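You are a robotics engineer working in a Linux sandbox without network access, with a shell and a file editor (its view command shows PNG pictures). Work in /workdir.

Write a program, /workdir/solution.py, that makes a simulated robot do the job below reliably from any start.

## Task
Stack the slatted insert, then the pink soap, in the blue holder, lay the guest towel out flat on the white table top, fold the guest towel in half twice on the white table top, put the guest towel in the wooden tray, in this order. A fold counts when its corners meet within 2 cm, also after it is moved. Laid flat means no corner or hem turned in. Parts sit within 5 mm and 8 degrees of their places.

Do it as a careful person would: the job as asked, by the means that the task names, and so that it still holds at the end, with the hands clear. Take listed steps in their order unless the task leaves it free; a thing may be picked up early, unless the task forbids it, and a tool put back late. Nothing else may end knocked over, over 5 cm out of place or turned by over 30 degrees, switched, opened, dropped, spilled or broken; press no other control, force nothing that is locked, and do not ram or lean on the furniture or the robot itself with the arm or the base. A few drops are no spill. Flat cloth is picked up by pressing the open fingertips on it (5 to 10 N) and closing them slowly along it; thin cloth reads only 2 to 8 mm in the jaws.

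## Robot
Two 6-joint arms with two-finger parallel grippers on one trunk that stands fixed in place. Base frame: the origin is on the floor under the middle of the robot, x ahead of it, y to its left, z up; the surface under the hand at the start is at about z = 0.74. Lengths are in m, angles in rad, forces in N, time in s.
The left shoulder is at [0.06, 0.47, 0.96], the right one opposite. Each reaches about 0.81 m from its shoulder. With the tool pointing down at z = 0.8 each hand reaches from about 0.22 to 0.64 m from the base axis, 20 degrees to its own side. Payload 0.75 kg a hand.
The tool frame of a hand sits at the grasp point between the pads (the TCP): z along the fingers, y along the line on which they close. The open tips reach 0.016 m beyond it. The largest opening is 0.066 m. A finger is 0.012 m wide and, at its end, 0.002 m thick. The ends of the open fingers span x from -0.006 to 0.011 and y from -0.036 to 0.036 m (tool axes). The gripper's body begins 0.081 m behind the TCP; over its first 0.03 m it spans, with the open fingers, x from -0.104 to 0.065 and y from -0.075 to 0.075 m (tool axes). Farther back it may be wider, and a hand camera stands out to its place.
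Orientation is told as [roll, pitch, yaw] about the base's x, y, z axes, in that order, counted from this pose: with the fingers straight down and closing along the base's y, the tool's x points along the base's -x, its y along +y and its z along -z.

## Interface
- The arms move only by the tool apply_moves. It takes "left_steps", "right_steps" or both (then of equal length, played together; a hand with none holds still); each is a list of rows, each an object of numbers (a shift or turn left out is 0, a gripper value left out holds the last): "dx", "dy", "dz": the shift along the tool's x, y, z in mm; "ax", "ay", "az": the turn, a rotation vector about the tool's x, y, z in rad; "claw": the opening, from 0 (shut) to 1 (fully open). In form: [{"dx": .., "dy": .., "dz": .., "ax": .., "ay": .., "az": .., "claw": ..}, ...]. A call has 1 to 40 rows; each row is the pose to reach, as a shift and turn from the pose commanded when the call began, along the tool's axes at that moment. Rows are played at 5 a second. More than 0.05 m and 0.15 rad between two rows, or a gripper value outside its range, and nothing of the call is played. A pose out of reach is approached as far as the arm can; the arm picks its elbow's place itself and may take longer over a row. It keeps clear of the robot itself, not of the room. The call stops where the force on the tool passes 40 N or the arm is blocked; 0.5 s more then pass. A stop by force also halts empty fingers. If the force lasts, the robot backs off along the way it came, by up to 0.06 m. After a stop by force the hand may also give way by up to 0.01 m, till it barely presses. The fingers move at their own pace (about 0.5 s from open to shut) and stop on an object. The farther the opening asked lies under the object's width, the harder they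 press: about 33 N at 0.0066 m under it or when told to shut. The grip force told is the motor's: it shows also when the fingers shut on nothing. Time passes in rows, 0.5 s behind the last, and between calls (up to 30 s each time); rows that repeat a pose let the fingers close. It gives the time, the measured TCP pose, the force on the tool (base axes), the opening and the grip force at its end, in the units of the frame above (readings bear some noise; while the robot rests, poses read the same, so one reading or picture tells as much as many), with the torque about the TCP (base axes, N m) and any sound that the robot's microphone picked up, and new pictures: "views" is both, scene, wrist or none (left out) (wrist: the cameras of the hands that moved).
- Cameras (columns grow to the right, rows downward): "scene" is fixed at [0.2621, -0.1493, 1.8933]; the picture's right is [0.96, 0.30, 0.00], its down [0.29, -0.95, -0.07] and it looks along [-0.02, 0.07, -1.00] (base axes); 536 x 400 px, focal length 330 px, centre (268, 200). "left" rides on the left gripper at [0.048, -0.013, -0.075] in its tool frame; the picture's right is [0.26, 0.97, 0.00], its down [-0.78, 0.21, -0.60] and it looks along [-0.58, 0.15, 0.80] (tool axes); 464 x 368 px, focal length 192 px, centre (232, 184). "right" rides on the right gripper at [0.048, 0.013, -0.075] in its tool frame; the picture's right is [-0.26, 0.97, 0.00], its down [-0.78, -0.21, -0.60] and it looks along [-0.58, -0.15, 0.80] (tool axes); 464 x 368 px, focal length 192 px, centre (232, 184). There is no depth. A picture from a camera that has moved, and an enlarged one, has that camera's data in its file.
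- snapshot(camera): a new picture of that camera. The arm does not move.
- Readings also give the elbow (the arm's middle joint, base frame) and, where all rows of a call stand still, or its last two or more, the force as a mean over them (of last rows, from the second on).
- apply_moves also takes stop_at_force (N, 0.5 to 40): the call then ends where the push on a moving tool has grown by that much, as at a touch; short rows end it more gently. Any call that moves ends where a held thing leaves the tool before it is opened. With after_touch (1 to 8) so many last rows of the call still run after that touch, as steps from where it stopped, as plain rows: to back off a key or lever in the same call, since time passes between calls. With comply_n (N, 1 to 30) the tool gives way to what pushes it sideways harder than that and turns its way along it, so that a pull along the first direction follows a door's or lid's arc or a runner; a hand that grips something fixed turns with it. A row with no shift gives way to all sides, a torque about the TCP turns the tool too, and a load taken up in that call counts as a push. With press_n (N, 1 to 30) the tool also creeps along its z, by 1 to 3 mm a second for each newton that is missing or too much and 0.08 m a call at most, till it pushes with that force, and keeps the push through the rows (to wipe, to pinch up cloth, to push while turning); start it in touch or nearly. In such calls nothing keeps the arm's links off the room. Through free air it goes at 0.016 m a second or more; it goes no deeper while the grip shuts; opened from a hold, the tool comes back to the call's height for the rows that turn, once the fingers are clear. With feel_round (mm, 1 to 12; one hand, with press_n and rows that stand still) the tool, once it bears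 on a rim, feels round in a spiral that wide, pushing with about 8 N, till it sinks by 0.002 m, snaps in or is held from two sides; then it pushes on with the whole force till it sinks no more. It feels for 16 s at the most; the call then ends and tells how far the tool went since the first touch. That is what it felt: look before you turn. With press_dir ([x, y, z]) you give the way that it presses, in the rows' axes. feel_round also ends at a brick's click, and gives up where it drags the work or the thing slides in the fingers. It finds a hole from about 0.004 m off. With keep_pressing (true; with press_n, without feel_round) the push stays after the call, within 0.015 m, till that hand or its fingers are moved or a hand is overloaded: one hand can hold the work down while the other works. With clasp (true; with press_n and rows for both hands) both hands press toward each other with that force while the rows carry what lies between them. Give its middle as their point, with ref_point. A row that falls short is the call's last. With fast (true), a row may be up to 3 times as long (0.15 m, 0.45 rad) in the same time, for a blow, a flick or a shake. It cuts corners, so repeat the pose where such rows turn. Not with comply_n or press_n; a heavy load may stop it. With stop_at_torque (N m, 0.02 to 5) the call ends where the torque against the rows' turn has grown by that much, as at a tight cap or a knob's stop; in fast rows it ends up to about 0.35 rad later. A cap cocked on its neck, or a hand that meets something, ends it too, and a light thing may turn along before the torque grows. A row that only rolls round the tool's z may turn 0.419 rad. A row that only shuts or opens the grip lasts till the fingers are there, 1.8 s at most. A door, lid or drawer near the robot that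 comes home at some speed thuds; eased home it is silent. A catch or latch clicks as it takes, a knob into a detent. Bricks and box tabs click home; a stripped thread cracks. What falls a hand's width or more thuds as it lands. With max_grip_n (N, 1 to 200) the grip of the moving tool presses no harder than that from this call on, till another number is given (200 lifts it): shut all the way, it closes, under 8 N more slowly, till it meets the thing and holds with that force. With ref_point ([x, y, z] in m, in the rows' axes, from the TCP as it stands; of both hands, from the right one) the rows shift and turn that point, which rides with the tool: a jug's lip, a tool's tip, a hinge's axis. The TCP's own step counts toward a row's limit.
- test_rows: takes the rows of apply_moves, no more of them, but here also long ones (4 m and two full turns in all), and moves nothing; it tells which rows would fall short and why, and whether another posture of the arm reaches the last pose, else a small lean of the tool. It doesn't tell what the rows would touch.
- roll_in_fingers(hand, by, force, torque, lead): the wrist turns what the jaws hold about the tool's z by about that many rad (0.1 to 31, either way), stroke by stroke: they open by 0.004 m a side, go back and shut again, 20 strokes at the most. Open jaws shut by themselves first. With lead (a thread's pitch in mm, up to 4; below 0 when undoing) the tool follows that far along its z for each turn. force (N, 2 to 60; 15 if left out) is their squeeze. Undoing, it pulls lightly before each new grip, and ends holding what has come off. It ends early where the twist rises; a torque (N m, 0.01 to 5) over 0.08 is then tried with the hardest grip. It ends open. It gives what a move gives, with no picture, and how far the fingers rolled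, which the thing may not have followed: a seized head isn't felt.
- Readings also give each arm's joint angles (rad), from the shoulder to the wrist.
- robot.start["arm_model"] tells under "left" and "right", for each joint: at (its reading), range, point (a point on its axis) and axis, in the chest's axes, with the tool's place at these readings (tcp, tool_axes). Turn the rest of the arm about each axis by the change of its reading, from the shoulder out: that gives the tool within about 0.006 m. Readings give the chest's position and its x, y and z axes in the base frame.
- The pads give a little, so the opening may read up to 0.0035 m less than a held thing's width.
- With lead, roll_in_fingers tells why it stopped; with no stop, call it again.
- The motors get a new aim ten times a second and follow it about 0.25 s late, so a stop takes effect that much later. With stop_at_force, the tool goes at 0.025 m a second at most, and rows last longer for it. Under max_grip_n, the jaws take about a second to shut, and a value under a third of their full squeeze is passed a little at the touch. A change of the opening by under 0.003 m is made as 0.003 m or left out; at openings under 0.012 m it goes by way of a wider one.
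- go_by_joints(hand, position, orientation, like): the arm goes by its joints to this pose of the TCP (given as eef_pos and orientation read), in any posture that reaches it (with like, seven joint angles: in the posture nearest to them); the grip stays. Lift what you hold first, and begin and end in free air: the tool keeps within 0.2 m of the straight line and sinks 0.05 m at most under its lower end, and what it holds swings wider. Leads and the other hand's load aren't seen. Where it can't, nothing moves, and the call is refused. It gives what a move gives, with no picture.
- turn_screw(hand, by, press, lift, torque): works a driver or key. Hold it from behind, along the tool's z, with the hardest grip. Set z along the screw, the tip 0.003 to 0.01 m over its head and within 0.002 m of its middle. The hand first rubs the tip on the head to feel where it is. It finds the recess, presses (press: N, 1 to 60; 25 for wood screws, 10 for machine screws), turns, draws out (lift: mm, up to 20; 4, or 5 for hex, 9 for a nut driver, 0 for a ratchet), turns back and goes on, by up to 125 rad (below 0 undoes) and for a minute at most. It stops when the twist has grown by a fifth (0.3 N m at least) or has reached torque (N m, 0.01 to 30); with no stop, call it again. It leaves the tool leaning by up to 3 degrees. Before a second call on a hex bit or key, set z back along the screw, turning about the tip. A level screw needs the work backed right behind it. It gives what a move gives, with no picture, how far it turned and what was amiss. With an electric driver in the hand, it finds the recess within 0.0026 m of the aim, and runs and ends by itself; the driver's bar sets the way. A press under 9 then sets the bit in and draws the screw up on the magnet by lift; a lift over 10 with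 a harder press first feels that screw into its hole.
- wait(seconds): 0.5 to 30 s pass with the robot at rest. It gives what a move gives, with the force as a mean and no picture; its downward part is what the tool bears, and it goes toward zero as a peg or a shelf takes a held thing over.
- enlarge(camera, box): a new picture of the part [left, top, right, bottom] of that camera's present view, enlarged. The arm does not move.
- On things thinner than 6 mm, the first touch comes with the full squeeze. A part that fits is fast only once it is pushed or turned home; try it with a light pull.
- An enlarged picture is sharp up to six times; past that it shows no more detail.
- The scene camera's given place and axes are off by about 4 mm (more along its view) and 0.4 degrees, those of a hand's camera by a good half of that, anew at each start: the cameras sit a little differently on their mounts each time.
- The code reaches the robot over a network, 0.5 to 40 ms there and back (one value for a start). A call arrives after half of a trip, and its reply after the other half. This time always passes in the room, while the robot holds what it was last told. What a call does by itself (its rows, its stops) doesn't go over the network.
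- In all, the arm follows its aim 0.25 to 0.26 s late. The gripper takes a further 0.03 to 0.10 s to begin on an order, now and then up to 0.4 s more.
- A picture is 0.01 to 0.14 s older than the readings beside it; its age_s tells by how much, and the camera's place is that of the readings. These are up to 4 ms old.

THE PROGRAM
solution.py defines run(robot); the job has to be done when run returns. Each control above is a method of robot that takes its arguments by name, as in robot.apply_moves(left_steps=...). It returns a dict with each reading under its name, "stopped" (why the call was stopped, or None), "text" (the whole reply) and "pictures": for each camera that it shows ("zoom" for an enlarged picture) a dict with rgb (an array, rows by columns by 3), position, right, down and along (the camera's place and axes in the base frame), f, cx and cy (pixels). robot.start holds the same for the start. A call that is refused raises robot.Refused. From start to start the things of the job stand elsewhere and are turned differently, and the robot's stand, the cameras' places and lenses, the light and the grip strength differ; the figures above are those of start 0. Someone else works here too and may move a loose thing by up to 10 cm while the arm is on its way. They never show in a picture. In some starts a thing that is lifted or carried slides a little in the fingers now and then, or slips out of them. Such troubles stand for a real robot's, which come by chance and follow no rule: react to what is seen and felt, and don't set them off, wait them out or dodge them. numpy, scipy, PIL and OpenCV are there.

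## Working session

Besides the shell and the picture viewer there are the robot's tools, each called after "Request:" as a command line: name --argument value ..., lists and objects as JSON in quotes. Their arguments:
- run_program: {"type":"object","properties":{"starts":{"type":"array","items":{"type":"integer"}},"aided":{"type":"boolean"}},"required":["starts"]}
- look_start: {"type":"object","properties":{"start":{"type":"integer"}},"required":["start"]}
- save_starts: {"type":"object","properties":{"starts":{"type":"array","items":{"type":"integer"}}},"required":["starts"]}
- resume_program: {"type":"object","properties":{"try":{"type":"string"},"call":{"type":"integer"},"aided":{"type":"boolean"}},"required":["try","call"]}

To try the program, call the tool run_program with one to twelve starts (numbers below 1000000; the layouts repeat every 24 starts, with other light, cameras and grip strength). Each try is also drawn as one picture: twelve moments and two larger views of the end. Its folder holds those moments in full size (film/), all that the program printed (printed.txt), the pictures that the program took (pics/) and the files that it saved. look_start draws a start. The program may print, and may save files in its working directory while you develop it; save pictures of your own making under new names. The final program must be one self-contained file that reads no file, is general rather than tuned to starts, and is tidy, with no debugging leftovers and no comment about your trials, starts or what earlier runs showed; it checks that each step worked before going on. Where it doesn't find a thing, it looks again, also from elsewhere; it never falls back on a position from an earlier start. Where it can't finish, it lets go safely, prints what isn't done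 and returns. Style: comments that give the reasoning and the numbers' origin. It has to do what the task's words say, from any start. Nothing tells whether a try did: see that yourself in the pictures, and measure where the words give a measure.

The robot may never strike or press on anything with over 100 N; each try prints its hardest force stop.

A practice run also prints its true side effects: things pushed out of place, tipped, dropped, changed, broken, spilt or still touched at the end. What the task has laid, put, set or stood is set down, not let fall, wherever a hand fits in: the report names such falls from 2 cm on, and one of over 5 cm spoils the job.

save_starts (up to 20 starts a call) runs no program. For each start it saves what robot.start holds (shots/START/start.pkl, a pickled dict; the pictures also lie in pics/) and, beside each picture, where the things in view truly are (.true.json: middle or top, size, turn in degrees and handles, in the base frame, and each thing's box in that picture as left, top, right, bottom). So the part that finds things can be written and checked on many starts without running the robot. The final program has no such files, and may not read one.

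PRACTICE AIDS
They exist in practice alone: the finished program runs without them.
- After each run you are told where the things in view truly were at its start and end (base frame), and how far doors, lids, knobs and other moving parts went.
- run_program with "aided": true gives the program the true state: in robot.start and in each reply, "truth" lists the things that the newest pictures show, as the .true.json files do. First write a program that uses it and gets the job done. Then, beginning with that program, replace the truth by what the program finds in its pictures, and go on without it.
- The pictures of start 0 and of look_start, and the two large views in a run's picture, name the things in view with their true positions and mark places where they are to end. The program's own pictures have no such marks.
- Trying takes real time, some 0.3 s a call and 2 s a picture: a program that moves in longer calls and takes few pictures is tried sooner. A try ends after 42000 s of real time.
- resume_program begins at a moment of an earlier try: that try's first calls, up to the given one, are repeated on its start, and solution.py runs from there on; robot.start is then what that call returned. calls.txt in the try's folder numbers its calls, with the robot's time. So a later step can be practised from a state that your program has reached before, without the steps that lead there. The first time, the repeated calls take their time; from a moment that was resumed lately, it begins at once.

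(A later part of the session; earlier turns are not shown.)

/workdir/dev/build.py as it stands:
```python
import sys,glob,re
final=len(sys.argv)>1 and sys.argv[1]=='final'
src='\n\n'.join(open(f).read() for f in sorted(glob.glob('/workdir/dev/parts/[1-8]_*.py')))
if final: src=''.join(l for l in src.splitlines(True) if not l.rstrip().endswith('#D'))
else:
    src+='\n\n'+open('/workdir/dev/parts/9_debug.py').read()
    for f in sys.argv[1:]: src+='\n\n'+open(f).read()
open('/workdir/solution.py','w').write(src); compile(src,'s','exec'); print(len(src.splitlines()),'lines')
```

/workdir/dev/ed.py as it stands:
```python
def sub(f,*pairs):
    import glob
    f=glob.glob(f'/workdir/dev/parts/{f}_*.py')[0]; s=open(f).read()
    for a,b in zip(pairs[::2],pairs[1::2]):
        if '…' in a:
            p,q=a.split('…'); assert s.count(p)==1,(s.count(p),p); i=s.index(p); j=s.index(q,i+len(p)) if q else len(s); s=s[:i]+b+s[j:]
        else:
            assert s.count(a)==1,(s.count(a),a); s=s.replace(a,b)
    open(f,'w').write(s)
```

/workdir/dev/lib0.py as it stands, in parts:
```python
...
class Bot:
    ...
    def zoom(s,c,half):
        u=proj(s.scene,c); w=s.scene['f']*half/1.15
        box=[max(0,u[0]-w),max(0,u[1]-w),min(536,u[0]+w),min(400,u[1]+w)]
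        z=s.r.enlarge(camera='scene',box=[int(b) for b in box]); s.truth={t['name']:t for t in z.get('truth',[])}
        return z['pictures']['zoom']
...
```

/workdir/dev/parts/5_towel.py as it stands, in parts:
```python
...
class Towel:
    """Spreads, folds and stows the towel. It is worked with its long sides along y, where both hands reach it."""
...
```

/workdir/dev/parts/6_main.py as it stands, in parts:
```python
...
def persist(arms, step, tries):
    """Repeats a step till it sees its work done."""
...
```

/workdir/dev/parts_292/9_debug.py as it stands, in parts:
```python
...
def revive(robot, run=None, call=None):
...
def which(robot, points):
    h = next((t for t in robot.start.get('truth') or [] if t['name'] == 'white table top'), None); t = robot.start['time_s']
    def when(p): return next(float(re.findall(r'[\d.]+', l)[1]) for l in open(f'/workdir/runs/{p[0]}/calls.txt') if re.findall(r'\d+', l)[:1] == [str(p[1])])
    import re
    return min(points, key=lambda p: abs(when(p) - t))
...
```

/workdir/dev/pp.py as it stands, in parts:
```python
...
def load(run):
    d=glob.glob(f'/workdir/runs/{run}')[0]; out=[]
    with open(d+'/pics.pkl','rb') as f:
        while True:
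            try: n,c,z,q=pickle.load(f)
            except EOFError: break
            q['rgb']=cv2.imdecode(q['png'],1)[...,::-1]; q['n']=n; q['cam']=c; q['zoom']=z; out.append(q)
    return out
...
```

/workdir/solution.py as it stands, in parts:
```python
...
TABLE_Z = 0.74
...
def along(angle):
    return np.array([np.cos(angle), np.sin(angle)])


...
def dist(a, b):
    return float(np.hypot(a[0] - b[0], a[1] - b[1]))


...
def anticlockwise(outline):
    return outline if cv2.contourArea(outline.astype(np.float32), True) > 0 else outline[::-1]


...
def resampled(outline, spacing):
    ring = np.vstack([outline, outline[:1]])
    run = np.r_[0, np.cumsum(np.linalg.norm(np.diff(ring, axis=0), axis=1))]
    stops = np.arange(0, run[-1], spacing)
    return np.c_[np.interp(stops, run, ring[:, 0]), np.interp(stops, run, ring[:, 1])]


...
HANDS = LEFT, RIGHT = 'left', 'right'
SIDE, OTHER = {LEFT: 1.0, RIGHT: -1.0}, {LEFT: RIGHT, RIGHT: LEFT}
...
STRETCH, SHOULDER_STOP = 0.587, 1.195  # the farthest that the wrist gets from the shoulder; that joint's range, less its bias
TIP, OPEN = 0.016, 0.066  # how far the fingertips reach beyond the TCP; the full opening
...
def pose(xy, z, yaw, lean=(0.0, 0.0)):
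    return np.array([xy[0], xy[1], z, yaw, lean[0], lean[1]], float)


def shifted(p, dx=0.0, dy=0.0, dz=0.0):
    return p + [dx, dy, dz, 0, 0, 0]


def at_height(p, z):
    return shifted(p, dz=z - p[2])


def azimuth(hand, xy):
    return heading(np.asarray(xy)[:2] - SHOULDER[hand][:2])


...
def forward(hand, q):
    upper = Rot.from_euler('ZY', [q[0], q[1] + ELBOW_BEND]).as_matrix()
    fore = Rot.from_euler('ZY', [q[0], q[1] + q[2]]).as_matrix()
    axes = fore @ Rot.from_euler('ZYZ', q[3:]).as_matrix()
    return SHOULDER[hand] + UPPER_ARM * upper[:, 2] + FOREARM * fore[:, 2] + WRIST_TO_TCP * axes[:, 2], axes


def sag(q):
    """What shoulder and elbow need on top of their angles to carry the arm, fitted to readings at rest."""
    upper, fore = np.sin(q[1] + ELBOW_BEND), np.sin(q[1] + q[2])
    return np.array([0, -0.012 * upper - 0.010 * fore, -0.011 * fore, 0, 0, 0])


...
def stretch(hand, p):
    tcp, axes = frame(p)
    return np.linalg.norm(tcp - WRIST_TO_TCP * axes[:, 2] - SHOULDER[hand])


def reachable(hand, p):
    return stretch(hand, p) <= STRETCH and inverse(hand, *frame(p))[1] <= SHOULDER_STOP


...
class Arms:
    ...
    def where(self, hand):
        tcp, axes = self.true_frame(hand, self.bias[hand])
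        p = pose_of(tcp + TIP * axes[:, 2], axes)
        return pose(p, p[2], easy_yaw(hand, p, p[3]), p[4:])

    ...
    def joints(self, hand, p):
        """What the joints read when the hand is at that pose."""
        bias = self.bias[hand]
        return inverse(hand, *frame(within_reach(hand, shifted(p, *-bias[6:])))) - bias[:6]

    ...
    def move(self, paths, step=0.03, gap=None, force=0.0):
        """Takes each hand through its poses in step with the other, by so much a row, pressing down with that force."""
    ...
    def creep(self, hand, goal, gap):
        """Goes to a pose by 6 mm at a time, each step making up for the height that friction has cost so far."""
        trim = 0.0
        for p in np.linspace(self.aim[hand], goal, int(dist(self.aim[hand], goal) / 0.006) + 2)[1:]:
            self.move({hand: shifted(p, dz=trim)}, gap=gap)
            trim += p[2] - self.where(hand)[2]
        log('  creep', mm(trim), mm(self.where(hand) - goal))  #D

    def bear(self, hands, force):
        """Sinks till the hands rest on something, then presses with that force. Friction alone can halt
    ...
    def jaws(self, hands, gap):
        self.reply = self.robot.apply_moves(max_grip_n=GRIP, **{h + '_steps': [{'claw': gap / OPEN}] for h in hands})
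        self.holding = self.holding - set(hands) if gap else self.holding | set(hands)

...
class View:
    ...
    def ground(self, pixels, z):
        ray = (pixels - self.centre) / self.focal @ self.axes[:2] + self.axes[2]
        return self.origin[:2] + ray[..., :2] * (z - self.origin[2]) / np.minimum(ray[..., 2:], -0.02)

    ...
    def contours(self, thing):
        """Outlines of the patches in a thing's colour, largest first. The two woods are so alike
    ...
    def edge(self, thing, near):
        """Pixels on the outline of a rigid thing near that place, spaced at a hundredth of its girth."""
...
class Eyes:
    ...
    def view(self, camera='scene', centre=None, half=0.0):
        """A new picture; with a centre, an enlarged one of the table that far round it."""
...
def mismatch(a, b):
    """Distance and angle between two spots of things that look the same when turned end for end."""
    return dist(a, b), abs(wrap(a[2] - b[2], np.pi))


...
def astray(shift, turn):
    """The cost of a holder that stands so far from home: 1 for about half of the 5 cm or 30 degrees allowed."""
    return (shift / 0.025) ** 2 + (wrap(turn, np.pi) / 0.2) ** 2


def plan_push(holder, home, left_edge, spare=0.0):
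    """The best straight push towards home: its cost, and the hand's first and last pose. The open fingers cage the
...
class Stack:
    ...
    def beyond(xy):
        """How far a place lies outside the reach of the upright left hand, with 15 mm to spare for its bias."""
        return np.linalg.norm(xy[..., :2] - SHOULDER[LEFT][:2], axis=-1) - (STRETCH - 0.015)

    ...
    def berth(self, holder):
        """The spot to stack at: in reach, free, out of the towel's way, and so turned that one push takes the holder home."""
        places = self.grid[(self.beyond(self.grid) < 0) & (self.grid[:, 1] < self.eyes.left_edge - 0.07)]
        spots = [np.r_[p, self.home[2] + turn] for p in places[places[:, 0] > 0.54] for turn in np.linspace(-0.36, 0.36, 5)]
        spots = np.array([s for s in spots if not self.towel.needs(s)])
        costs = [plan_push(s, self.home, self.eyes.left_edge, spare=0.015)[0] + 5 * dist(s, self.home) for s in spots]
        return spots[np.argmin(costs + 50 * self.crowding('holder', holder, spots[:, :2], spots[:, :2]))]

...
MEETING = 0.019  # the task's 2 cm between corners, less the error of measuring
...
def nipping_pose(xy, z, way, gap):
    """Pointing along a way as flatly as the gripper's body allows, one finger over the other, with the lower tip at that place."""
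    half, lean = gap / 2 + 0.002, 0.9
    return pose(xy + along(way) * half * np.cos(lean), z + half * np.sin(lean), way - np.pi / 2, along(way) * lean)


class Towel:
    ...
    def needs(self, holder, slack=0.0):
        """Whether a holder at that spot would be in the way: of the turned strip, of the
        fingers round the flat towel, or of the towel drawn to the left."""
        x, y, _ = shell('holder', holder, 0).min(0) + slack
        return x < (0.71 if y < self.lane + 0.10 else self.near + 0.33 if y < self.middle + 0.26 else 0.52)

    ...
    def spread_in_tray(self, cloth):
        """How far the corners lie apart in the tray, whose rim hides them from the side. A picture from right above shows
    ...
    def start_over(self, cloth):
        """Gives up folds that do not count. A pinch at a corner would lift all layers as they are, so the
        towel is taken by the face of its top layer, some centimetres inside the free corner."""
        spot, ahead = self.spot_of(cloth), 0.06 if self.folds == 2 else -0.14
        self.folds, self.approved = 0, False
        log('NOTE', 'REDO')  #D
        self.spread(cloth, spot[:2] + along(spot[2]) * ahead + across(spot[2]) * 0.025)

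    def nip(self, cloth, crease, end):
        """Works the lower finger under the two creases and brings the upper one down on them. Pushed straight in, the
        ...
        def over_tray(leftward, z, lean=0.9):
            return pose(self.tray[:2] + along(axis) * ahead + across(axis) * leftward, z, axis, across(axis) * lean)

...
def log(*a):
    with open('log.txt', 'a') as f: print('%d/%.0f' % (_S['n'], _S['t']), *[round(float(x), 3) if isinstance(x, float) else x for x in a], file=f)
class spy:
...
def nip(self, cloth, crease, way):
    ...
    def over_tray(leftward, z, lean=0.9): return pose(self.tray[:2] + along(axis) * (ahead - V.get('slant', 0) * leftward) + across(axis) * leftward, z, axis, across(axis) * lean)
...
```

```bash
cd /workdir; for f in $(grep -l "push \[" runs/2[0-9][0-9]*/log.txt runs/3*/log.txt); do echo $f; grep -A6 "push \[" $f | grep "push\|survey" | cut -c1-210 | head -4; done | tail -90; grep "carry holder" runs/305_start125/log.txt
```

```text
runs/245_start48/log.txt
357/482 push [0.6   0.395 0.485] [0.479 0.133 0.488] 0.436 [ 0.603  0.421  0.748 -1.71  -0.042 -0.297] [ 0.482  0.16   0.748 -1.71  -0.042 -0.297]
368/512 survey scene h [472, 138, 385] 0.75 e[0, 3, 1] i [474, 139, 369] 0.54 e[0, 2, -15] s [475, 138, 379] 0.97 e[1, 3, -5]
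370/512 survey scene h [472, 138, 388] 0.74 e[0, 3, 4] i [474, 139, 367] 0.54 e[0, 2, -17] s [475, 138, 382] 0.97 e[1, 3, -2]
runs/245_start51/log.txt
895/1338 push [ 0.574  0.418 -0.166] [ 0.642  0.228 -0.489] 0.425 [ 0.561  0.442  0.748 -1.047  0.15  -0.26 ] [ 0.638  0.255  0.748 -1.395  0.053 -0.295]
905/1364 survey scene h [650, 236, -395] 0.90 e[13, 7, 6] i [650, 233, -396] 0.57 e[13, 6, 6] s [648, 236, -391] 0.98 e[13, 7, 11]
runs/245_start65/log.txt
427/579 push [ 0.585  0.42  -0.844] [ 0.515  0.121 -0.658] 0.568 [ 0.59   0.446  0.748 -1.741 -0.051 -0.296] [ 0.513  0.148  0.748 -1.509  0.019 -0.299]
436/607 survey scene h [524, 126, -536] 0.91 e[10, 8, -12] i [525, 122, -543] 0.55 e[10, 7, -2] s [524, 126, -537] 0.97 e[10, 9, 4]
438/607 survey scene h [524, 126, -535] 0.91 e[10, 8, -12] i [525, 122, -546] 0.54 e[10, 7, -5] s [524, 126, -536] 0.97 e[10, 9, 6]
runs/245_start66/log.txt
688/954 push [ 0.601  0.528 -0.55 ] [ 0.675  0.409 -0.489] 0.582 [ 0.599  0.555  0.748 -1.516  0.017 -0.3  ] [ 0.66   0.436  0.748 -1.4    0.051 -0.296]
697/979 survey scene h [672, 421, -348] 0.53 e[-4, -7, 19] i [674, 421, -347] 0.56 e[-3, -7, 20] s [672, 421, -348] 0.98 e[-3, -7, 1]
runs/268_start50/log.txt
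869/1346 push [ 0.578  0.323 -0.752] [ 0.51  -0.074 -0.39 ] 1.218 [ 0.58   0.35   0.748 -1.643 -0.022 -0.299] [ 0.503 -0.048  0.748 -1.295  0.136 -0.481]
879/1379 survey scene s [533, -63, -400] 0.85 e[5, -6, 1]
884/1384 survey scene s [533, -63, -402] 0.85 e[5, -6, -1]
889/1391 survey left
runs/268_start52/log.txt
966/1403 push [ 0.568  0.334 -1.11 ] [ 0.511  0.148 -1.259] 0.441 [ 0.58   0.358  0.748 -2.039 -0.135 -0.268] [ 0.526  0.17   0.748 -2.155 -0.165 -0.25 ]
975/1428 survey scene h [526, 150, -1112] 0.79 e[-8, 7, 5] i [522, 150, -1117] 0.48 e[-10, 6, 0] s [528, 151, -1088] 0.99 e[-7, 7, 12]
runs/268_start58/log.txt
975/1576 push [0.553 0.573 1.236] [0.497 0.294 1.486] 3.849 [ 0.536  0.594  0.748 -0.888  0.189 -0.233] [ 0.5    0.315  0.748 -0.888  0.189 -0.233]
985/1605 survey scene h [514, 290, 1253] 0.74 e[7, 8, -4] i [516, 289, 1277] 0.55 e[8, 7, 3] s [517, 290, 1268] 0.98 e[7, 8, -6]
runs/268_start63/log.txt
934/1558 push [0.596 0.465 0.385] [0.58  0.311 0.185] 0.554 [ 0.604  0.491  0.748 -1.88  -0.091 -0.286] [ 0.594  0.334  0.748 -2.112 -0.155 -0.257]
944/1584 survey scene h [577, 320, 183] 0.56 e[-4, 7, 8] i [577, 320, 190] 0.55 e[-5, 7, -2] s [578, 320, 198] 0.96 e[-4, 7, 6]
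runs/268_start70/log.txt
508/672 push [0.579 0.318 0.659] [ 0.529 -0.024  1.015] 0.596 [ 0.579  0.345  0.748 -1.554  0.005 -0.3  ] [ 0.519  0.001  0.748 -1.206  0.107 -0.28 ]
517/702 survey scene h [519, -21, 877] 0.89 e[3, -6, 5] i [519, -24, 879] 0.54 e[3, -6, 6] s [519, -23, 876] 0.97 e[4, -6, 3]
519/702 survey scene h [519, -21, 876] 0.90 e[3, -6, 3] i [519, -24, 873] 0.56 e[3, -6, 0] s [519, -23, 876] 0.97 e[4, -6, 3]
runs/280_start74/log.txt
690/946 push [ 0.571  0.315 -0.765] [ 0.524 -0.073 -0.389] 1.223 [ 0.573  0.342  0.748 -1.666 -0.029 -0.299] [ 0.517 -0.037  0.748 -1.318  0.125 -0.484]
703/979 survey scene h [545, -47, -484] 0.57 e[10, -3, 5] i [546, -48, -465] 0.60 e[11, -3, 6] s [544, -35, -488] 0.97 e[11, -3, 1]
706/979 survey scene h [545, -47, -486] 0.57 e[10, -3, 3] i [546, -48, -465] 0.60 e[11, -3, 6] s [544, -35, -488] 0.97 e[11, -3, 1]
runs/280_start80/log.txt
784/1125 push [0.578 0.375 0.894] [0.557 0.154 1.247] 0.707 [ 0.57   0.401  0.748 -1.291  0.083 -0.288] [ 0.542  0.176  0.748 -0.943  0.176 -0.243]
796/1153 survey scene h [556, 156, 1170] 0.90 e[12, -7, 1] i [555, 155, 1184] 0.58 e[12, -7, 15] s [556, 154, 1169] 0.97 e[12, -8, -1]
798/1153 survey scene h [556, 156, 1172] 0.88 e[12, -7, 2] i [555, 155, 1184] 0.61 e[12, -7, 15] s [556, 154, 1168] 0.97 e[12, -8, -2]
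runs/280_start89/log.txt
1049/1602 push [ 0.58   0.403 -1.015] [ 0.51   0.113 -0.651] 0.582 [ 0.59   0.429  0.748 -1.938 -0.108 -0.28 ] [ 0.511  0.14   0.748 -1.59  -0.006 -0.3  ]
1059/1632 survey scene h [519, 115, -651] 0.77 e[5, 1, -5] i [517, 115, -651] 0.49 e[6, -1, 12] s [520, 118, -635] 0.96 e[6, 1, 10]
runs/280_start95/log.txt
974/1527 push [0.582 0.337 0.43 ] [0.474 0.177 0.798] 0.791 [ 0.587  0.363  0.748 -1.749 -0.053 -0.295] [ 0.47   0.204  0.748 -1.401  0.051 -0.296]
983/1552 survey scene h [466, 180, 689] 0.68 e[8, 5, -9] i [463, 180, 678] 0.70 e[7, 3, -3] s [467, 180, 698] 0.94 e[8, 3, 0]
runs/283_start75/log.txt
1154/1781 push [ 0.621  0.479 -0.687] [ 0.63   0.219 -0.499] 0.45 [ 0.622  0.506  0.748 -1.601 -0.009 -0.3  ] [ 0.625  0.246  0.748 -1.369  0.06  -0.294]
1166/1812 survey scene h [639, 229, -379] 0.75 e[0, -2, 5] i [640, 228, -387] 0.55 e[0, -3, -3] s [639, 229, -371] 0.97 e[1, -2, -5]
runs/283_start82/log.txt
1035/1522 push [0.578 0.54  1.121] [0.49  0.285 1.479] 5.576 [ 0.564  0.562  0.748 -1.006  0.16  -0.253] [ 0.503  0.306  0.748 -0.89   0.189 -0.233]
1047/1551 survey scene h [513, 288, 1105] 0.75 e[1, 0, 6] i [512, 287, 1138] 0.56 e[-1, -1, 3] s [515, 292, 1115] 0.97 e[1, 0, -2]
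runs/283_start86/log.txt
1107/1707 push [0.614 0.477 0.562] [0.576 0.228 0.571] 0.402 [ 0.616  0.504  0.748 -1.668 -0.029 -0.299] [ 0.579  0.254  0.748 -1.668 -0.029 -0.299]
1116/1735 survey scene h [576, 234, 613] 0.77 e[4, -5, 2] i [573, 234, 612] 0.47 e[4, -6, 2] s [576, 232, 626] 0.97 e[4, -6, -3]
runs/283_start87/log.txt
571/778 push [0.616 0.463 0.551] [0.586 0.299 0.172] 0.573 [ 0.619  0.49   0.748 -1.675 -0.031 -0.298] [ 0.597  0.324  0.748 -2.023 -0.131 -0.27 ]
581/804 survey scene h [582, 310, 151] 0.54 e[2, -4, -6] i [583, 309, 151] 0.54 e[2, -3, -6] s [584, 308, 158] 0.97 e[2, -4, 1]
583/804 survey scene h [582, 310, 150] 0.54 e[2, -4, -7] i [582, 309, 151] 0.54 e[1, -3, -7] s [584, 308, 159] 0.97 e[2, -4, 2]
585/804 survey scene h [582, 310, 151] 0.54 e[2, -4, -6] i [582, 309, 156] 0.56 e[1, -3, -2] s [584, 308, 158] 0.97 e[2, -4, 1]
runs/283_start90/log.txt
1126/1730 push [ 0.606  0.553 -0.505] [ 0.675  0.413 -0.495] 0.531 [ 0.602  0.58   0.748 -1.448  0.037 -0.298] [ 0.661  0.44   0.748 -1.448  0.037 -0.298]
1135/1756 survey scene h [672, 427, -344] 0.62 e[-4, -2, 6] i [672, 426, -351] 0.43 e[-2, -1, 15] s [672, 425, -370] 0.98 e[-4, -3, -3]
runs/292_start103/log.txt
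1322/1980 push [0.58  0.34  0.805] [0.509 0.128 1.157] 1.244 [ 0.574  0.366  0.748 -1.365  0.061 -0.294] [ 0.505  0.151  0.748 -1.017  0.158 -0.255]
1334/2008 survey scene h [517, 133, 1079] 0.67 e[-1, 1, -4] i [516, 134, 1091] 0.53 e[-1, 0, -8] s [520, 134, 1090] 0.95 e[-1, 1, 8]
runs/292_start109/log.txt
1449/2181 push [0.579 0.383 0.162] [0.475 0.239 0.151] 0.361 [ 0.592  0.406  0.748 -2.054 -0.139 -0.266] [ 0.487  0.263  0.748 -2.054 -0.139 -0.266]
1458/2205 survey scene h [471, 247, -40] 0.46 e[-8, -5, -5] s [472, 247, -43] 0.97 e[-8, -5, -8]
runs/292_start112/log.txt
1525/2368 push [0.625 0.355 1.052] [0.636 0.106 1.218] 0.598 [ 0.614  0.38   0.748 -1.129  0.128 -0.271] [ 0.62   0.127  0.748 -0.897  0.187 -0.234]
1534/2396 survey scene h [631, 109, 1158] 0.59 e[-1, -1, 6] i [630, 110, 1159] 0.53 e[0, -1, -11] s [631, 109, 1145] 0.96 e[0, 0, -7]
runs/292_start116/log.txt
1446/2100 push [0.578 0.295 0.101] [0.611 0.222 0.255] 0.627 [ 0.559  0.313  0.748 -0.748  0.22  -0.204] [ 0.589  0.238  0.748 -0.632  0.242 -0.177]
1457/2123 survey scene h [618, 236, 320] 0.52 e[-2, 4, 6] s [615, 237, 319] 0.98 e[-2, 4, 5]
runs/305_start120/log.txt
1394/1574 push [0.578 0.336 0.487] [0.49  0.124 0.487] 0.396 [ 0.582  0.362  0.748 -1.715 -0.043 -0.297] [ 0.494  0.151  0.748 -1.715 -0.043 -0.297]
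1405/1601 survey scene h [484, 125, 376] 0.90 e[12, -6, -8] i [485, 126, 376] 0.60 e[12, -6, -8] s [485, 126, 380] 0.98 e[12, -5, -4]
runs/305_start125/log.txt
2744/4160 push [0.598 0.494 0.512] [0.699 0.299 0.533] 4.357 [ 0.572  0.502  0.748 -0.308  0.286 -0.091] [ 0.705  0.33   0.748 -0.424  0.273 -0.123]
2753/4187 survey scene h [729, 333, 455] 0.53 e[-3, -4, 1] i [728, 331, 443] 0.54 e[-4, -5, -11] s [729, 333, 453] 0.96 e[-4, -5, 17]
2753/4187 push [0.729 0.333 0.455] [0.699 0.299 0.533] 3.962 [ 0.704  0.343  0.748 -0.372  0.279 -0.109] [ 0.714  0.329  0.748 -0.372  0.466 -0.182]
2761/4207 survey scene h [737, 332, 551] 0.54 e[-3, -4, 10] i [736, 329, 534] 0.53 e[-4, -6, -7] s [737, 331, 548] 0.96 e[-4, -5, 7]
runs/305_start138/log.txt
1215/1664 push [ 0.596  0.553 -0.461] [ 0.683  0.419 -0.495] 0.733 [ 0.591  0.58   0.748 -1.412  0.047 -0.296] [ 0.668  0.436  0.748 -1.412  0.047 -0.296]
1224/1690 survey scene h [681, 415, -300] 0.60 e[4, 3, 14] s [679, 416, -317] 0.96 e[4, 3, 15]
```

```bash
cd /workdir/dev; cp -r parts parts_308; cat > e40.py <<'EOF'
from ed import sub
sub(2,
'def within_reach…class Arms:', '''def within_reach(hand, p):
    """The pose, leaning away from the shoulder by as much more as the arm needs to get there. For the
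    shoulder's sake it leans to 0.5 rad only, as beyond that the wrist comes near to flipping over."""
    out = np.r_[0, 0, 0, 0, along(azimuth(hand, p))]

    def will_do(q):
        return stretch(hand, q) <= STRETCH if q @ out > 0.5 else reachable(hand, q)

    low, high = 0.0, 0.0 if will_do(p) else 1.3
    while high - low > 1e-3:
        middle = (low + high) / 2
        low, high = (low, middle) if will_do(p + out * middle) else (middle, high)
    return p + out * high


''',
'''        if paths:
            self.move(paths)
        for h in paths:
            tcp, axes = self.command[h]
            posture = np.insert(self.joints(h, goals[h]) * [-SIDE[h], 1, 1, -SIDE[h], 1, -SIDE[h]], 2, 0)
''','''        try:
            self.move(paths)
        except Setback:  # a flipped wrist runs into its stop on the way
            if any(self.where(h)[2] < 0.85 for h in paths):
                raise
        for h in paths:
            q, self.aim[h] = self.joints(h, goals[h]), goals[h]
            tcp, axes = self.command[h] = forward(h, q + sag(q) + self.lag[h])
            posture = np.insert(q * [-SIDE[h], 1, 1, -SIDE[h], 1, -SIDE[h]], 2, 0)
''',
'''        paths = {h: np.vstack([self.aim[h], p]) for h, p in paths.items()}
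''','''        if not paths:
            return
        paths = {h: np.vstack([self.aim[h], p]) for h, p in paths.items()}
''',
'''        """Sets down whatever is held, where it is, and parks."""…            self.jaws([h], min(self.gap(h) + 0.03, OPEN))''',
'''        """Sets down whatever is held, and parks. Hanging cloth is put well inside the table's edge, or it would slide off."""
        self.aim = {h: self.where(h) for h in HANDS}
        shut = [h for h in HANDS if h in self.holding or self.gap(h) < 0.03]
        with suppress(Setback, self.robot.Refused):
            self.move({h: shifted(p, max(0.42 - p[0], 0) * (p[2] > 0.85), 0, min(0.78 - p[2], 0))
                       for h, p in self.aim.items() if h in shut and self.gap(h) > 0.001}, step=0.015)
        for h in shut:
            with suppress(Setback, self.robot.Refused):
                if self.gap(h) > 0.03:
                    self.bear([h], 0.0)
''')
sub(4,
'''    def slide(self, thing''','''    def must_move(self, holder, empty):
        """Whether the holder is out of reach, in the towel's way, or was slid to where no good push takes it home."""
        if self.beyond(holder) > 0.01 or self.towel.needs(holder, slack=0.01):
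            return True
        if not (self.borrowed and empty) or plan_push(holder, self.home, self.eyes.left_edge)[0] < 2:
            return False
        offset, angle = mismatch(holder, self.berth(holder))
        return offset > 0.03 or angle > 0.15

    def slide(self, thing''',
'''(self.beyond(holder) > 0.01 or self.towel.needs(holder, slack=0.01)):
            self.home''','''self.must_move(holder, empty=part == 'insert'):
            self.home''',
'''        if offset < 0.04 and angle < 0.42:…        if cost > astray''','''        cost, start, end = plan_push(holder, self.home, self.eyes.left_edge)
        if max(offset / 0.05, angle / np.radians(30)) < (0.8 if cost < astray(offset, angle) - 0.5 else 0.94):
            return True
''')
sub(5,
'''# How the four layers, lowest…def tips''','''# How the four layers, lowest first, shift along and across the towel on the way to the tray.
CARRY_SHIFTS = np.array([(-0.002, 0.006), (0, 0), (0.002, 0), (-0.002, 0.005)])


''',
'''def tips(outline):
    """The corners of an outline that are sharper than 115 degrees, judged''','''def tips(outline, bluntest=2.0):
    """The corners of an outline that are sharper than that angle, judged''',
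'(angles < 2.0)','(angles < bluntest)',
'''        self.slicing = True  # which of the two nips is used for the way to the tray
''','',
'''        if hand == RIGHT:  # it can only…        arms.move({LEFT: [pose((p[:2] + middle)''','''        x = max(0.32, self.eyes.near_edge + 0.13)  # what hangs down must not slip over the table's edge
        if hand == RIGHT:  # it can only bring the towel over to the left hand
            arms.move({RIGHT: [pose((p[:2] + [0.42, -0.2]) / 2, 1.1, (p[3] + 1.2) / 2),
                               pose([x + 0.02, 0.0], 1.25, 1.2), pose([x + 0.04, 0.32 - x / 2], 0.79, 1.2)]})
            return False
        y = x / 2 - 0.27  # as far to the right as the left hand gets
        path = [(x + 0.02, 0.10, 1.25), (x, y, 1.25), (x, y, 1.22), (max(x, 0.35), 0.12, 1.06), (max(x, 0.39), 0.44, 0.80)]
''',
'CARRY_SHIFTS[self.slicing]','CARRY_SHIFTS',
'''        self.arms.move({RIGHT: pose(corner + along(yaw) * 0.048, 0.85, yaw)}, gap=OPEN)''',
'''        self.arms.move({RIGHT: pose(corner + along(yaw) * 0.024, 0.845, yaw, along(yaw) * -0.25)}, gap=OPEN)''',
'''        found = [tip.xy for contour in view.contours('towel')[:1]…        if not len(found)''',
'''        outlines = [resampled(anticlockwise(view.ground(contour, z)), 0.0002) for contour in view.contours('towel')[:1]]
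        found = np.array([tip.xy for outline in outlines for tip in tips(outline, 2.35) if dist(tip.xy, corner) < 0.04])
''',
'''    def nip(self, cloth, crease, end):…        arms.move({RIGHT: pose(before, 0.92''','''    def nip(self, cloth, crease, way):
        """Works the lower finger under the two creases and brings the upper one down on them.
        Where it has not got under both, it goes deeper."""
        arms, gap = self.arms, 0.05

        def at(depth, z, opening=gap):
            return nipping_pose(crease + along(way) * depth, z, way, opening)

        before = at(-0.02, TABLE_Z + 0.005)
''',
'''        for stops in (path…            if arms.gap(RIGHT) > 0.0075''','''        for depth in (0.014, 0.022, 0.030):
            arms.creep(RIGHT, at(depth, table), gap)
            for opening in (0.038, 0.026, 0.016):  # by stages, so that the lower tip stays where it is
                arms.move({RIGHT: at(depth, table + 0.001, opening)}, step=0.003, gap=opening)
            arms.jaws([RIGHT], 0.0)
            log('  nip', '%.1f' % (arms.gap(RIGHT) * 1000))  #D
''',
'''along(end) * ahead, end)
        arms.move({RIGHT: at_height(arms.aim[RIGHT], 0.805)}''','''along(end) * ahead, end + np.pi / 2)
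        arms.move({RIGHT: at_height(arms.aim[RIGHT], 0.81)}''',
'''        def over_tray(leftward, z, lean=0.9):''','''        def over_tray(leftward, z, lean):''',
'''        arms.move({RIGHT: over_tray(0.17, 0.805)}, step=0.015)
''','''        # The slanting jaws bite 17 mm deeper into the top layer than into the bottom one, whose slack the rim
        # would wipe out to the free edge. Turning the hand upright bends the layers so as to take that slack up.
        arms.move({RIGHT: [over_tray(0.14, 0.81, 0.18), over_tray(0.09, 0.81, -0.3)]}, step=0.013)
''',
'''        log('  nip', arms.gap(RIGHT) * 1000)  #D''','''        log('  nip', '%.1f/%.2f' % (arms.gap(RIGHT) * 1000, arms.where(RIGHT)[5]))  #D''',
'[over_tray(-0.03, 0.80), over_tray','[over_tray(-0.03, 0.81, -0.3), over_tray',
'''            spread = self.spread_in_tray(cloth)…            self.start_over(cloth)''','''            if self.spread_in_tray(cloth) < MEETING:
                return True
''')
EOF
python3 e40.py && python3 build.py && python3 -m pyflakes ../solution.py | head; cd ..; python3 dev/sm.py 305
```

```text
1632 lines
* 305s120 1405/1601 ci ch ci ss cs 114:!row 4 (left hand): held thing left tool; com cs .D .D ..266:!pinch did not take cloth ...319:F1(-5,-6)(0,-12) .g48/108z781 .370:Q11 M13/15 .389:Q11 ns10.2 n9.6 .433:Q27 REDO .D .D ...565:F1(9,-6)(17,-17) .g66/123z780 .612:Q13 M14/14 .631:Q13 ns9.0 n8.4 .677:Q14 .694:Q15 699:!corners do not show .704:Q15 709:!corners do not show .714:Q15 719:!corners do not show ...................................................................push | t1574 insert [1,0] z0.754 soap [0,0] z0.776 Not done: the towel laid out,folded twice and in the tray
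* 305s125 2769/4227 sh ci ss cs 92:!row 9 (left hand): held thing left tool; com cs 108:!jaws did not close on soap cs .D .D .....313:F1(-3,-7)(0,-9) .g50/115z784 .367:Q17 M17/24 REDO D .D ....524:F1(-2,-4)(9,-12) .g55/80z793 .567:Q20 M20/21 REDO D .D .D ...721:F1(12,0)(18,-19) .g65/77z782 .769:Q26 M? REDO D .D ...904:F1(22,12)(0,-5) .g50/83z778 .952:Q28 M? REDO D .D .D .D .D ...1151:F1(1,-3)(15,-20) .g65/77z784 .1201:Q16 M15/14 .1220:Q16 ns5.3 ns4.7 ns5.0 1276:!jaws did not take all layers .1283:Q13 M14/13 .1302:Q13 ns4.5 ns6.7 ns8.0 n7.5 .1366:Q34 REDO .D .D .D .D .D ...1611:F1(12,3)(15,-20) .g57/107z780 .1663:Q31 M? REDO D .D .D .D .D .D .D .D .D .D .D .D .D .D .D .D ...2090:F1(11,2)(12,-12) .g47/95z781 .2143:Q16 M? REDO D .D ...2277:F1(4,-2)(6,-14) .g50/103z779 .2329:Q17 M16/20 REDO D .D .D .D ...2550:F1(-6,-7)(19,-22) .g63/75z779 .2597:Q23 M21/20 REDO D .D .D .D .push push push 2769:!no push would bring holder nearer to where i | t4154 insert [1,17] z0.754 soap [1,0] z0.776 Not done: the towel laid out,folded twice and in the tray; the holder back where it stood
* 305s131 1401/1846 ch ci ss cs .D .D ...246:F1(-3,-10)(16,-17) 255:reach 255:!move stopped: out of reach 261:anch 262:anch .g65/99z791 .297:Q12 M11/16 .316:Q12 .334:Q12 ns8.5 n7.8 .382:Q26 REDO .D .D ..496:F1(-1,-5)(-2,-11) 505:reach 505:!move stopped: out of reach 511:anch 512:anch .g54/82z785 .546:Q20 M22/25 REDO D .D ...679:F1(13,5)(20,-23) 688:reach 688:!move stopped: out of reach 694:anch 695:anch .706:reach 706:!move stopped: out of reach 712:anch .724:reach 724:!move stopped: out of reach ............................... | t1838 insert [3,17] z0.754 soap [2,0] z0.776 Not done: the towel laid out,folded twice and in the tray; the holder back where it stood
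* 305s138 1224/1690 ci sh ci ci 97:anch cs .D .D ....281:F1(12,3)(21,-18) .g57/67z783 .328:Q33 M? REDO D .D .D .D .D D ...539:F1(-11,-11)(11,-19) .g65/84z790 .585:Q14 M14/18 .604:Q14 ns10.8 n9.7 .651:Q38 REDO .D .D .D .D .748:!towel is not where it was .755:!towel is not where it was .762:!towel is not where it was ................................................................push | t1664 insert [2,17] z0.754 soap [1,17] z0.776 Not done: the towel laid out,folded twice and in the tray
python3.13: No module named pyflakes
```

```bash
cd /workdir/dev; cat > x28.py <<'EOF'
PTS = [('305_start120', 388), ('305_start131', 333), ('305_start138', 603), ('305_start125', 1219)]
def run(robot):
    arms, eyes, towel, stack = revive(robot, *which(robot, PTS))
    towel.expected = towel.expected - np.array([(-0.002, .004), (0, 0), (0.0015, -0.003), (-0.001, 0)]) + CARRY_SHIFTS
    Towel.start_over = lambda *a: 1 / 0
    try: print(persist(arms, towel.step, 4))
    except ZeroDivisionError: print('redo')
EOF
cd ..; python3 dev/build.py dev/x28.py
```

```text
1641 lines
```

Request:
resume_program --try "305_start131" --call 333 --aided true

```text
start 131: the program ran to its end; ended at 500 s after 59 calls; force stops 0; side effects: none; picture: runs/309_start131/film.png
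truly, at the start (base frame, m): soap holder middle [0.538, 0.247, 0.748], turned 157.0 degrees; slatted insert middle [0.515, 0.117, 0.748], turned -148.0 degrees; guest soap middle [0.501, -0.022, 0.753], turned -138.0 degrees; guest towel middle [0.282, 0.222, 0.76], its own corners [[0.294, 0.313, 0.743], [0.23, 0.199, 0.743], [0.308, 0.1, 0.743], [0.389, 0.308, 0.743]], 31% lying open; white table top top [0.52, -0.12, 0.74], turned -90.0 degrees; towel tray top [0.44, -0.353, 0.746], turned -70.0 degrees; wooden tray middle [0.44, -0.353, 0.751], turned -70.0 degrees
truly, at the end (base frame, m): soap holder middle [0.583, 0.366, 0.748], turned 146.0 degrees; slatted insert middle [0.581, 0.364, 0.754], turned 145.0 degrees; guest soap middle [0.583, 0.368, 0.776], turned 146.0 degrees; guest towel middle [0.445, -0.35, 0.758], its own corners [[0.516, -0.261, 0.756], [0.52, -0.258, 0.762], [0.51, -0.258, 0.767], [0.504, -0.255, 0.749]], 27% lying open; white table top top [0.52, -0.12, 0.74], turned -90.0 degrees; towel tray top [0.44, -0.353, 0.746], turned -70.0 degrees; wooden tray middle [0.44, -0.353, 0.751], turned -70.0 degrees
True
```

```bash
cd /workdir; grep -v "tie\|creep\|survey\|cloth" runs/309_start131/log.txt | cut -c1-200; ls runs/309_start131/pics | tail -3; python3 dev/sc.py 3 400 309s131:$(tail -1 runs/309_start131/log.txt | cut -d/ -f1 | awk '{print $1"z,"$1-1"w"}') ; cat dev/sc.py | head -30
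```

```text
337/438   sides [141, 195, 138, 203] [2, 3, 1, 0]
337/438   REL 2 [473, 120, 743] [[10, -2, 7], [12, 1, 13], [4, -2, 20]] max 12
337/438   size 2 [204, 142] [142, 141] 0.957
339/438   extent [204, 469] -186
347/449   bear 2.0 [760] [11.2]
358/458   nip 10.2
362/465   nip 7.8/-0.28
369/477   sides [141, 188, 151, 208] [4, 3, 3, 12]
369/477   REL 2 [516, -274, 749] [[12, -6, 8], [16, -4, 13], [6, -3, 19]] max 16
369/477   size 2 [206, 150] [142, 149] 0.925
372/477   extent [109, 98] -139
380/488   bear 2.0 [758] [8.4]
387/496   sides [140, 193, 150, 209] [3, 3, 3, 11]
387/496   REL 2 [504, -255, 749] [[12, -6, 7], [16, -3, 13], [6, -3, 18]] max 16
387/496   size 2 [208, 149] [142, 149] 0.934
389/496   extent [105, 78] -23
392/500   top [[0, 0], [-10, 4], [-15, 7]] [[-15, 6], [-4, -2], [0, 0], [-13, 3]]
392/500 NOTE T17
433_right.png
434_zoom.json
434_zoom.png
"sc.py cols size run:n,n ... : the scene picture at or after each call; n with z = its enlargement, w = wrist"
import sys; sys.path.insert(0,'/workdir/dev'); from pp import *
ims=[]; S=int(sys.argv[2])
for a in sys.argv[3:]:
    r,ns=a.split(':'); P=load(r.replace('s','_start'))
    for n in ns.split(','):
        q=next(q for q in P if q['n']>=int(n.rstrip('zw')) and (q['cam']=='scene')!=(n[-1]=='w') and q['zoom']==(n[-1]=='z'))
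        if n[-1] not in 'zw': q=dict(q,rgb=q['rgb'][0:330,130:460])
        q=dict(q,rgb=cv2.resize(q['rgb'],(S,S),interpolation=cv2.INTER_AREA)); ims.append(bgr(q,r.split('s')[1]+':'))
tile(ims,int(sys.argv[1]),1)Traceback (most recent call last):
  File "/workdir/dev/sc.py", line 7, in <module>
    q=next(q for q in P if q['n']>=int(n.rstrip('zw')) and (q['cam']=='scene')!=(n[-1]=='w') and q['zoom']==(n[-1]=='z'))
StopIteration
```

Request:
resume_program --try "305_start138" --call 603 --aided true

```text
start 138: the program ran to its end; ended at 928 s after 62 calls; force stops 0; side effects: none; picture: runs/310_start138/film.png
truly, at the start (base frame, m): soap holder middle [0.678, 0.416, 0.748], turned -29.0 degrees; slatted insert middle [0.546, 0.459, 0.748], turned -128.0 degrees; guest soap middle [0.574, 0.293, 0.753], turned -2.0 degrees; guest towel middle [0.373, 0.266, 0.761], its own corners [[0.387, 0.364, 0.743], [0.324, 0.246, 0.743], [0.308, 0.224, 0.784], [0.485, 0.346, 0.743]], 26% lying open; white table top top [0.62, -0.02, 0.74], turned -90.0 degrees; towel tray top [0.536, -0.34, 0.746], turned -99.0 degrees; wooden tray middle [0.536, -0.34, 0.751], turned -99.0 degrees
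truly, at the end (base frame, m): soap holder middle [0.592, 0.551, 0.748], turned -27.0 degrees; slatted insert middle [0.594, 0.551, 0.754], turned 152.0 degrees; guest soap middle [0.591, 0.551, 0.776], turned -28.0 degrees; guest towel middle [0.534, -0.351, 0.759], its own corners [[0.633, -0.307, 0.768], [0.633, -0.287, 0.749], [0.642, -0.307, 0.756], [0.634, -0.301, 0.762]], 27% lying open; white table top top [0.62, -0.02, 0.74], turned -90.0 degrees; wooden tray middle [0.533, -0.347, 0.751], turned -97.0 degrees
redo
```

```bash
cd /workdir; ls runs | tail -3; grep -v "tie\|creep\|survey\|cloth" runs/310_start138/log.txt | cut -c1-200; python3 - <<'EOF'
import glob,cv2,numpy as np
ims=[cv2.resize(cv2.imread(sorted(glob.glob(f'runs/{r}/pics/*zoom.png'))[-1]),(450,450)) for r in ('309_start131','310_start138')]
cv2.imwrite('m1.png',np.hstack(ims))
EOF
```

```text
308_start74
309_start131
310_start138
607/861   sides [138, 197, 136, 196] [1, 3, 2, 6]
607/861   REL 2 [503, 72, 743] [[10, -10, 7], [-2, -4, 17], [0, -12, 21]] max 14
607/861   size 2 [199, 142] [142, 139] 0.953
609/861   extent [267, 409] 116
619/873   bear 2.0 [760] [12.2]
630/883   nip 10.0
634/889   nip 9.2/-0.29
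641/902   sides [136, 188, 155, 200] [3, 3, 4, 13]
641/902   REL 2 [637, -307, 749] [[7, -20, 7], [0, -14, 13], [-1, -20, 19]] max 21
641/902   size 2 [200, 153] [141, 153] 0.91
643/902   extent [109, 100] -176
653/914   bear 2.0 [751] [7.6]
660/923   sides [137, 193, 155, 201] [3, 4, 5, 14]
660/923   REL 2 [633, -287, 749] [[9, -20, 7], [1, -14, 13], [0, -20, 19]] max 22
660/923   size 2 [200, 155] [141, 154] 0.921
662/923   extent [105, 84] -30
665/928   top [[0, 0], [-9, 4], [-13, 16]] [[-12, 15], [0, 0], [-10, 6], [-12, 3]]
665/928 NOTE T20
```

View /workdir/m1.png

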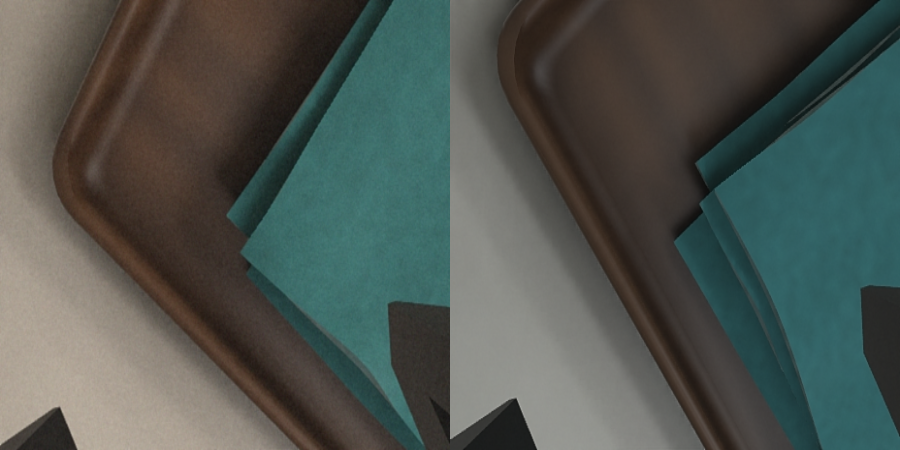

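```bash
cd /workdir; cat dev/pp.py; cat > dev/t36.py <<'EOF'
import sys,glob,re,pickle; sys.path.insert(0,'/workdir/dev'); from pp import *
E=[]
for d in sorted(glob.glob('runs/*/log.txt')):
    r=d.split('/')[1]
    if int(r[:3])<268: continue
    L=open(d).read().splitlines()
    if not any('FOLD1' in l for l in L) or not any(' lower ' in l for l in L): continue
    P=None; low=[]
    for i,l in enumerate(L):
        if ' lower ' in l: low.append((int(l.split('/')[0]),l))
        if ' pinch ' in l and 'SETBACK' not in l and not low: pin=l
        if ' gaps ' in l and not low: gaps=l
        if ' cloth ' in l and not low: cl=l
        if 'FOLD1' in l and len(low)>=2:
            P=P or load(r)
            f=[[int(a),int(b)] for a,b in re.findall(r'\[(-?\d+), (-?\d+),',l)]
            ims=[q for q in P if q['cam']!='scene' and not q['zoom'] and low[-2][0]-1<=q['n']<=low[-1][0]]
            E.append(dict(r=r,n=low[-1][0],f=f,ims=ims,pin=pin,gaps=gaps,cl=cl,low=[x[1] for x in low[-2:]])); low=[]
pickle.dump(E,open('dev/f1.pkl','wb')); print(len(E)); e=E[-1]; print({k:v for k,v in e.items() if k!='ims'},[(q['n'],q['cam']) for q in e['ims']])
EOF
timeout 300 python3 dev/t36.py
```

```text
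import pickle,sys,glob,cv2,numpy as np
def load(run):
    d=glob.glob(f'/workdir/runs/{run}')[0]; out=[]
    with open(d+'/pics.pkl','rb') as f:
        while True:
            try: n,c,z,q=pickle.load(f)
            except EOFError: break
            q['rgb']=cv2.imdecode(q['png'],1)[...,::-1]; q['n']=n; q['cam']=c; q['zoom']=z; out.append(q)
    return out
def tile(ims,cols,scale,out='/workdir/m1.png'):
    ims=[cv2.resize(i,None,fx=scale,fy=scale,interpolation=cv2.INTER_AREA) for i in ims]; h=max(i.shape[0] for i in ims); w=max(i.shape[1] for i in ims)
    M=np.zeros((h*((len(ims)+cols-1)//cols),w*cols,3),np.uint8)
    for k,i in enumerate(ims): M[k//cols*h:k//cols*h+i.shape[0],k%cols*w:k%cols*w+i.shape[1]]=i
    cv2.imwrite(out,M)
def bgr(q,tag=''):
    im=np.ascontiguousarray(q['rgb'][...,::-1]); cv2.putText(im,tag+str(q['n']),(4,24),0,.8,(0,255,255),2); return im
if __name__=='__main__':  # pp.py cols scale run:n,n,n run:n-n ...
    ims=[]
    for a in sys.argv[3:]:
        r,ns=a.split(':'); P=load(r.replace('s','_start'))
        for n in ns.split(','):
            k=n.rstrip('zw'); lo,hi=(k.split('-')*2)[:2]
            ims+=[bgr(q,r.split('s')[1]+':') for q in P if int(lo)<=q['n']<=int(hi) and (n[-1]!='z' or q['zoom']) and (n[-1]!='w' or q['cam']!='scene')]
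    tile(ims,int(sys.argv[1]),float(sys.argv[2]))
84
{'r': '305_start138', 'n': 530, 'f': [[-11, -11], [11, -19]], 'pin': "522/764   pinch ('l', [536, 193, 740, -2314, 0, 0], [-3, 3, -1], 7.8) ('r', [551, -180, 740, 2398, 0, 0], [-2, -2, 1], 6.2)", 'gaps': '524/769   gaps [27, 27]', 'cl': '513/754 cloth 0.972 [417, 4, -1545] [397, 279] TRUE 0.99 [[266, 191, 743], [274, -192, 747], [548, -193, 743], [535, 205, 743]]', 'low': ['527/776   lower [[475, 193], [465, -194]] [[472, 194, 744], [462, -201, 743], [356, -200, 907], [361, 197, 902]]', '530/779   lower [[462, 190], [472, -203]] [[459, 191, 744], [466, -206, 743], [417, -217, 807], [426, 177, 804]]']} [(526, 'left'), (527, 'right'), (529, 'left'), (530, 'right')]
```

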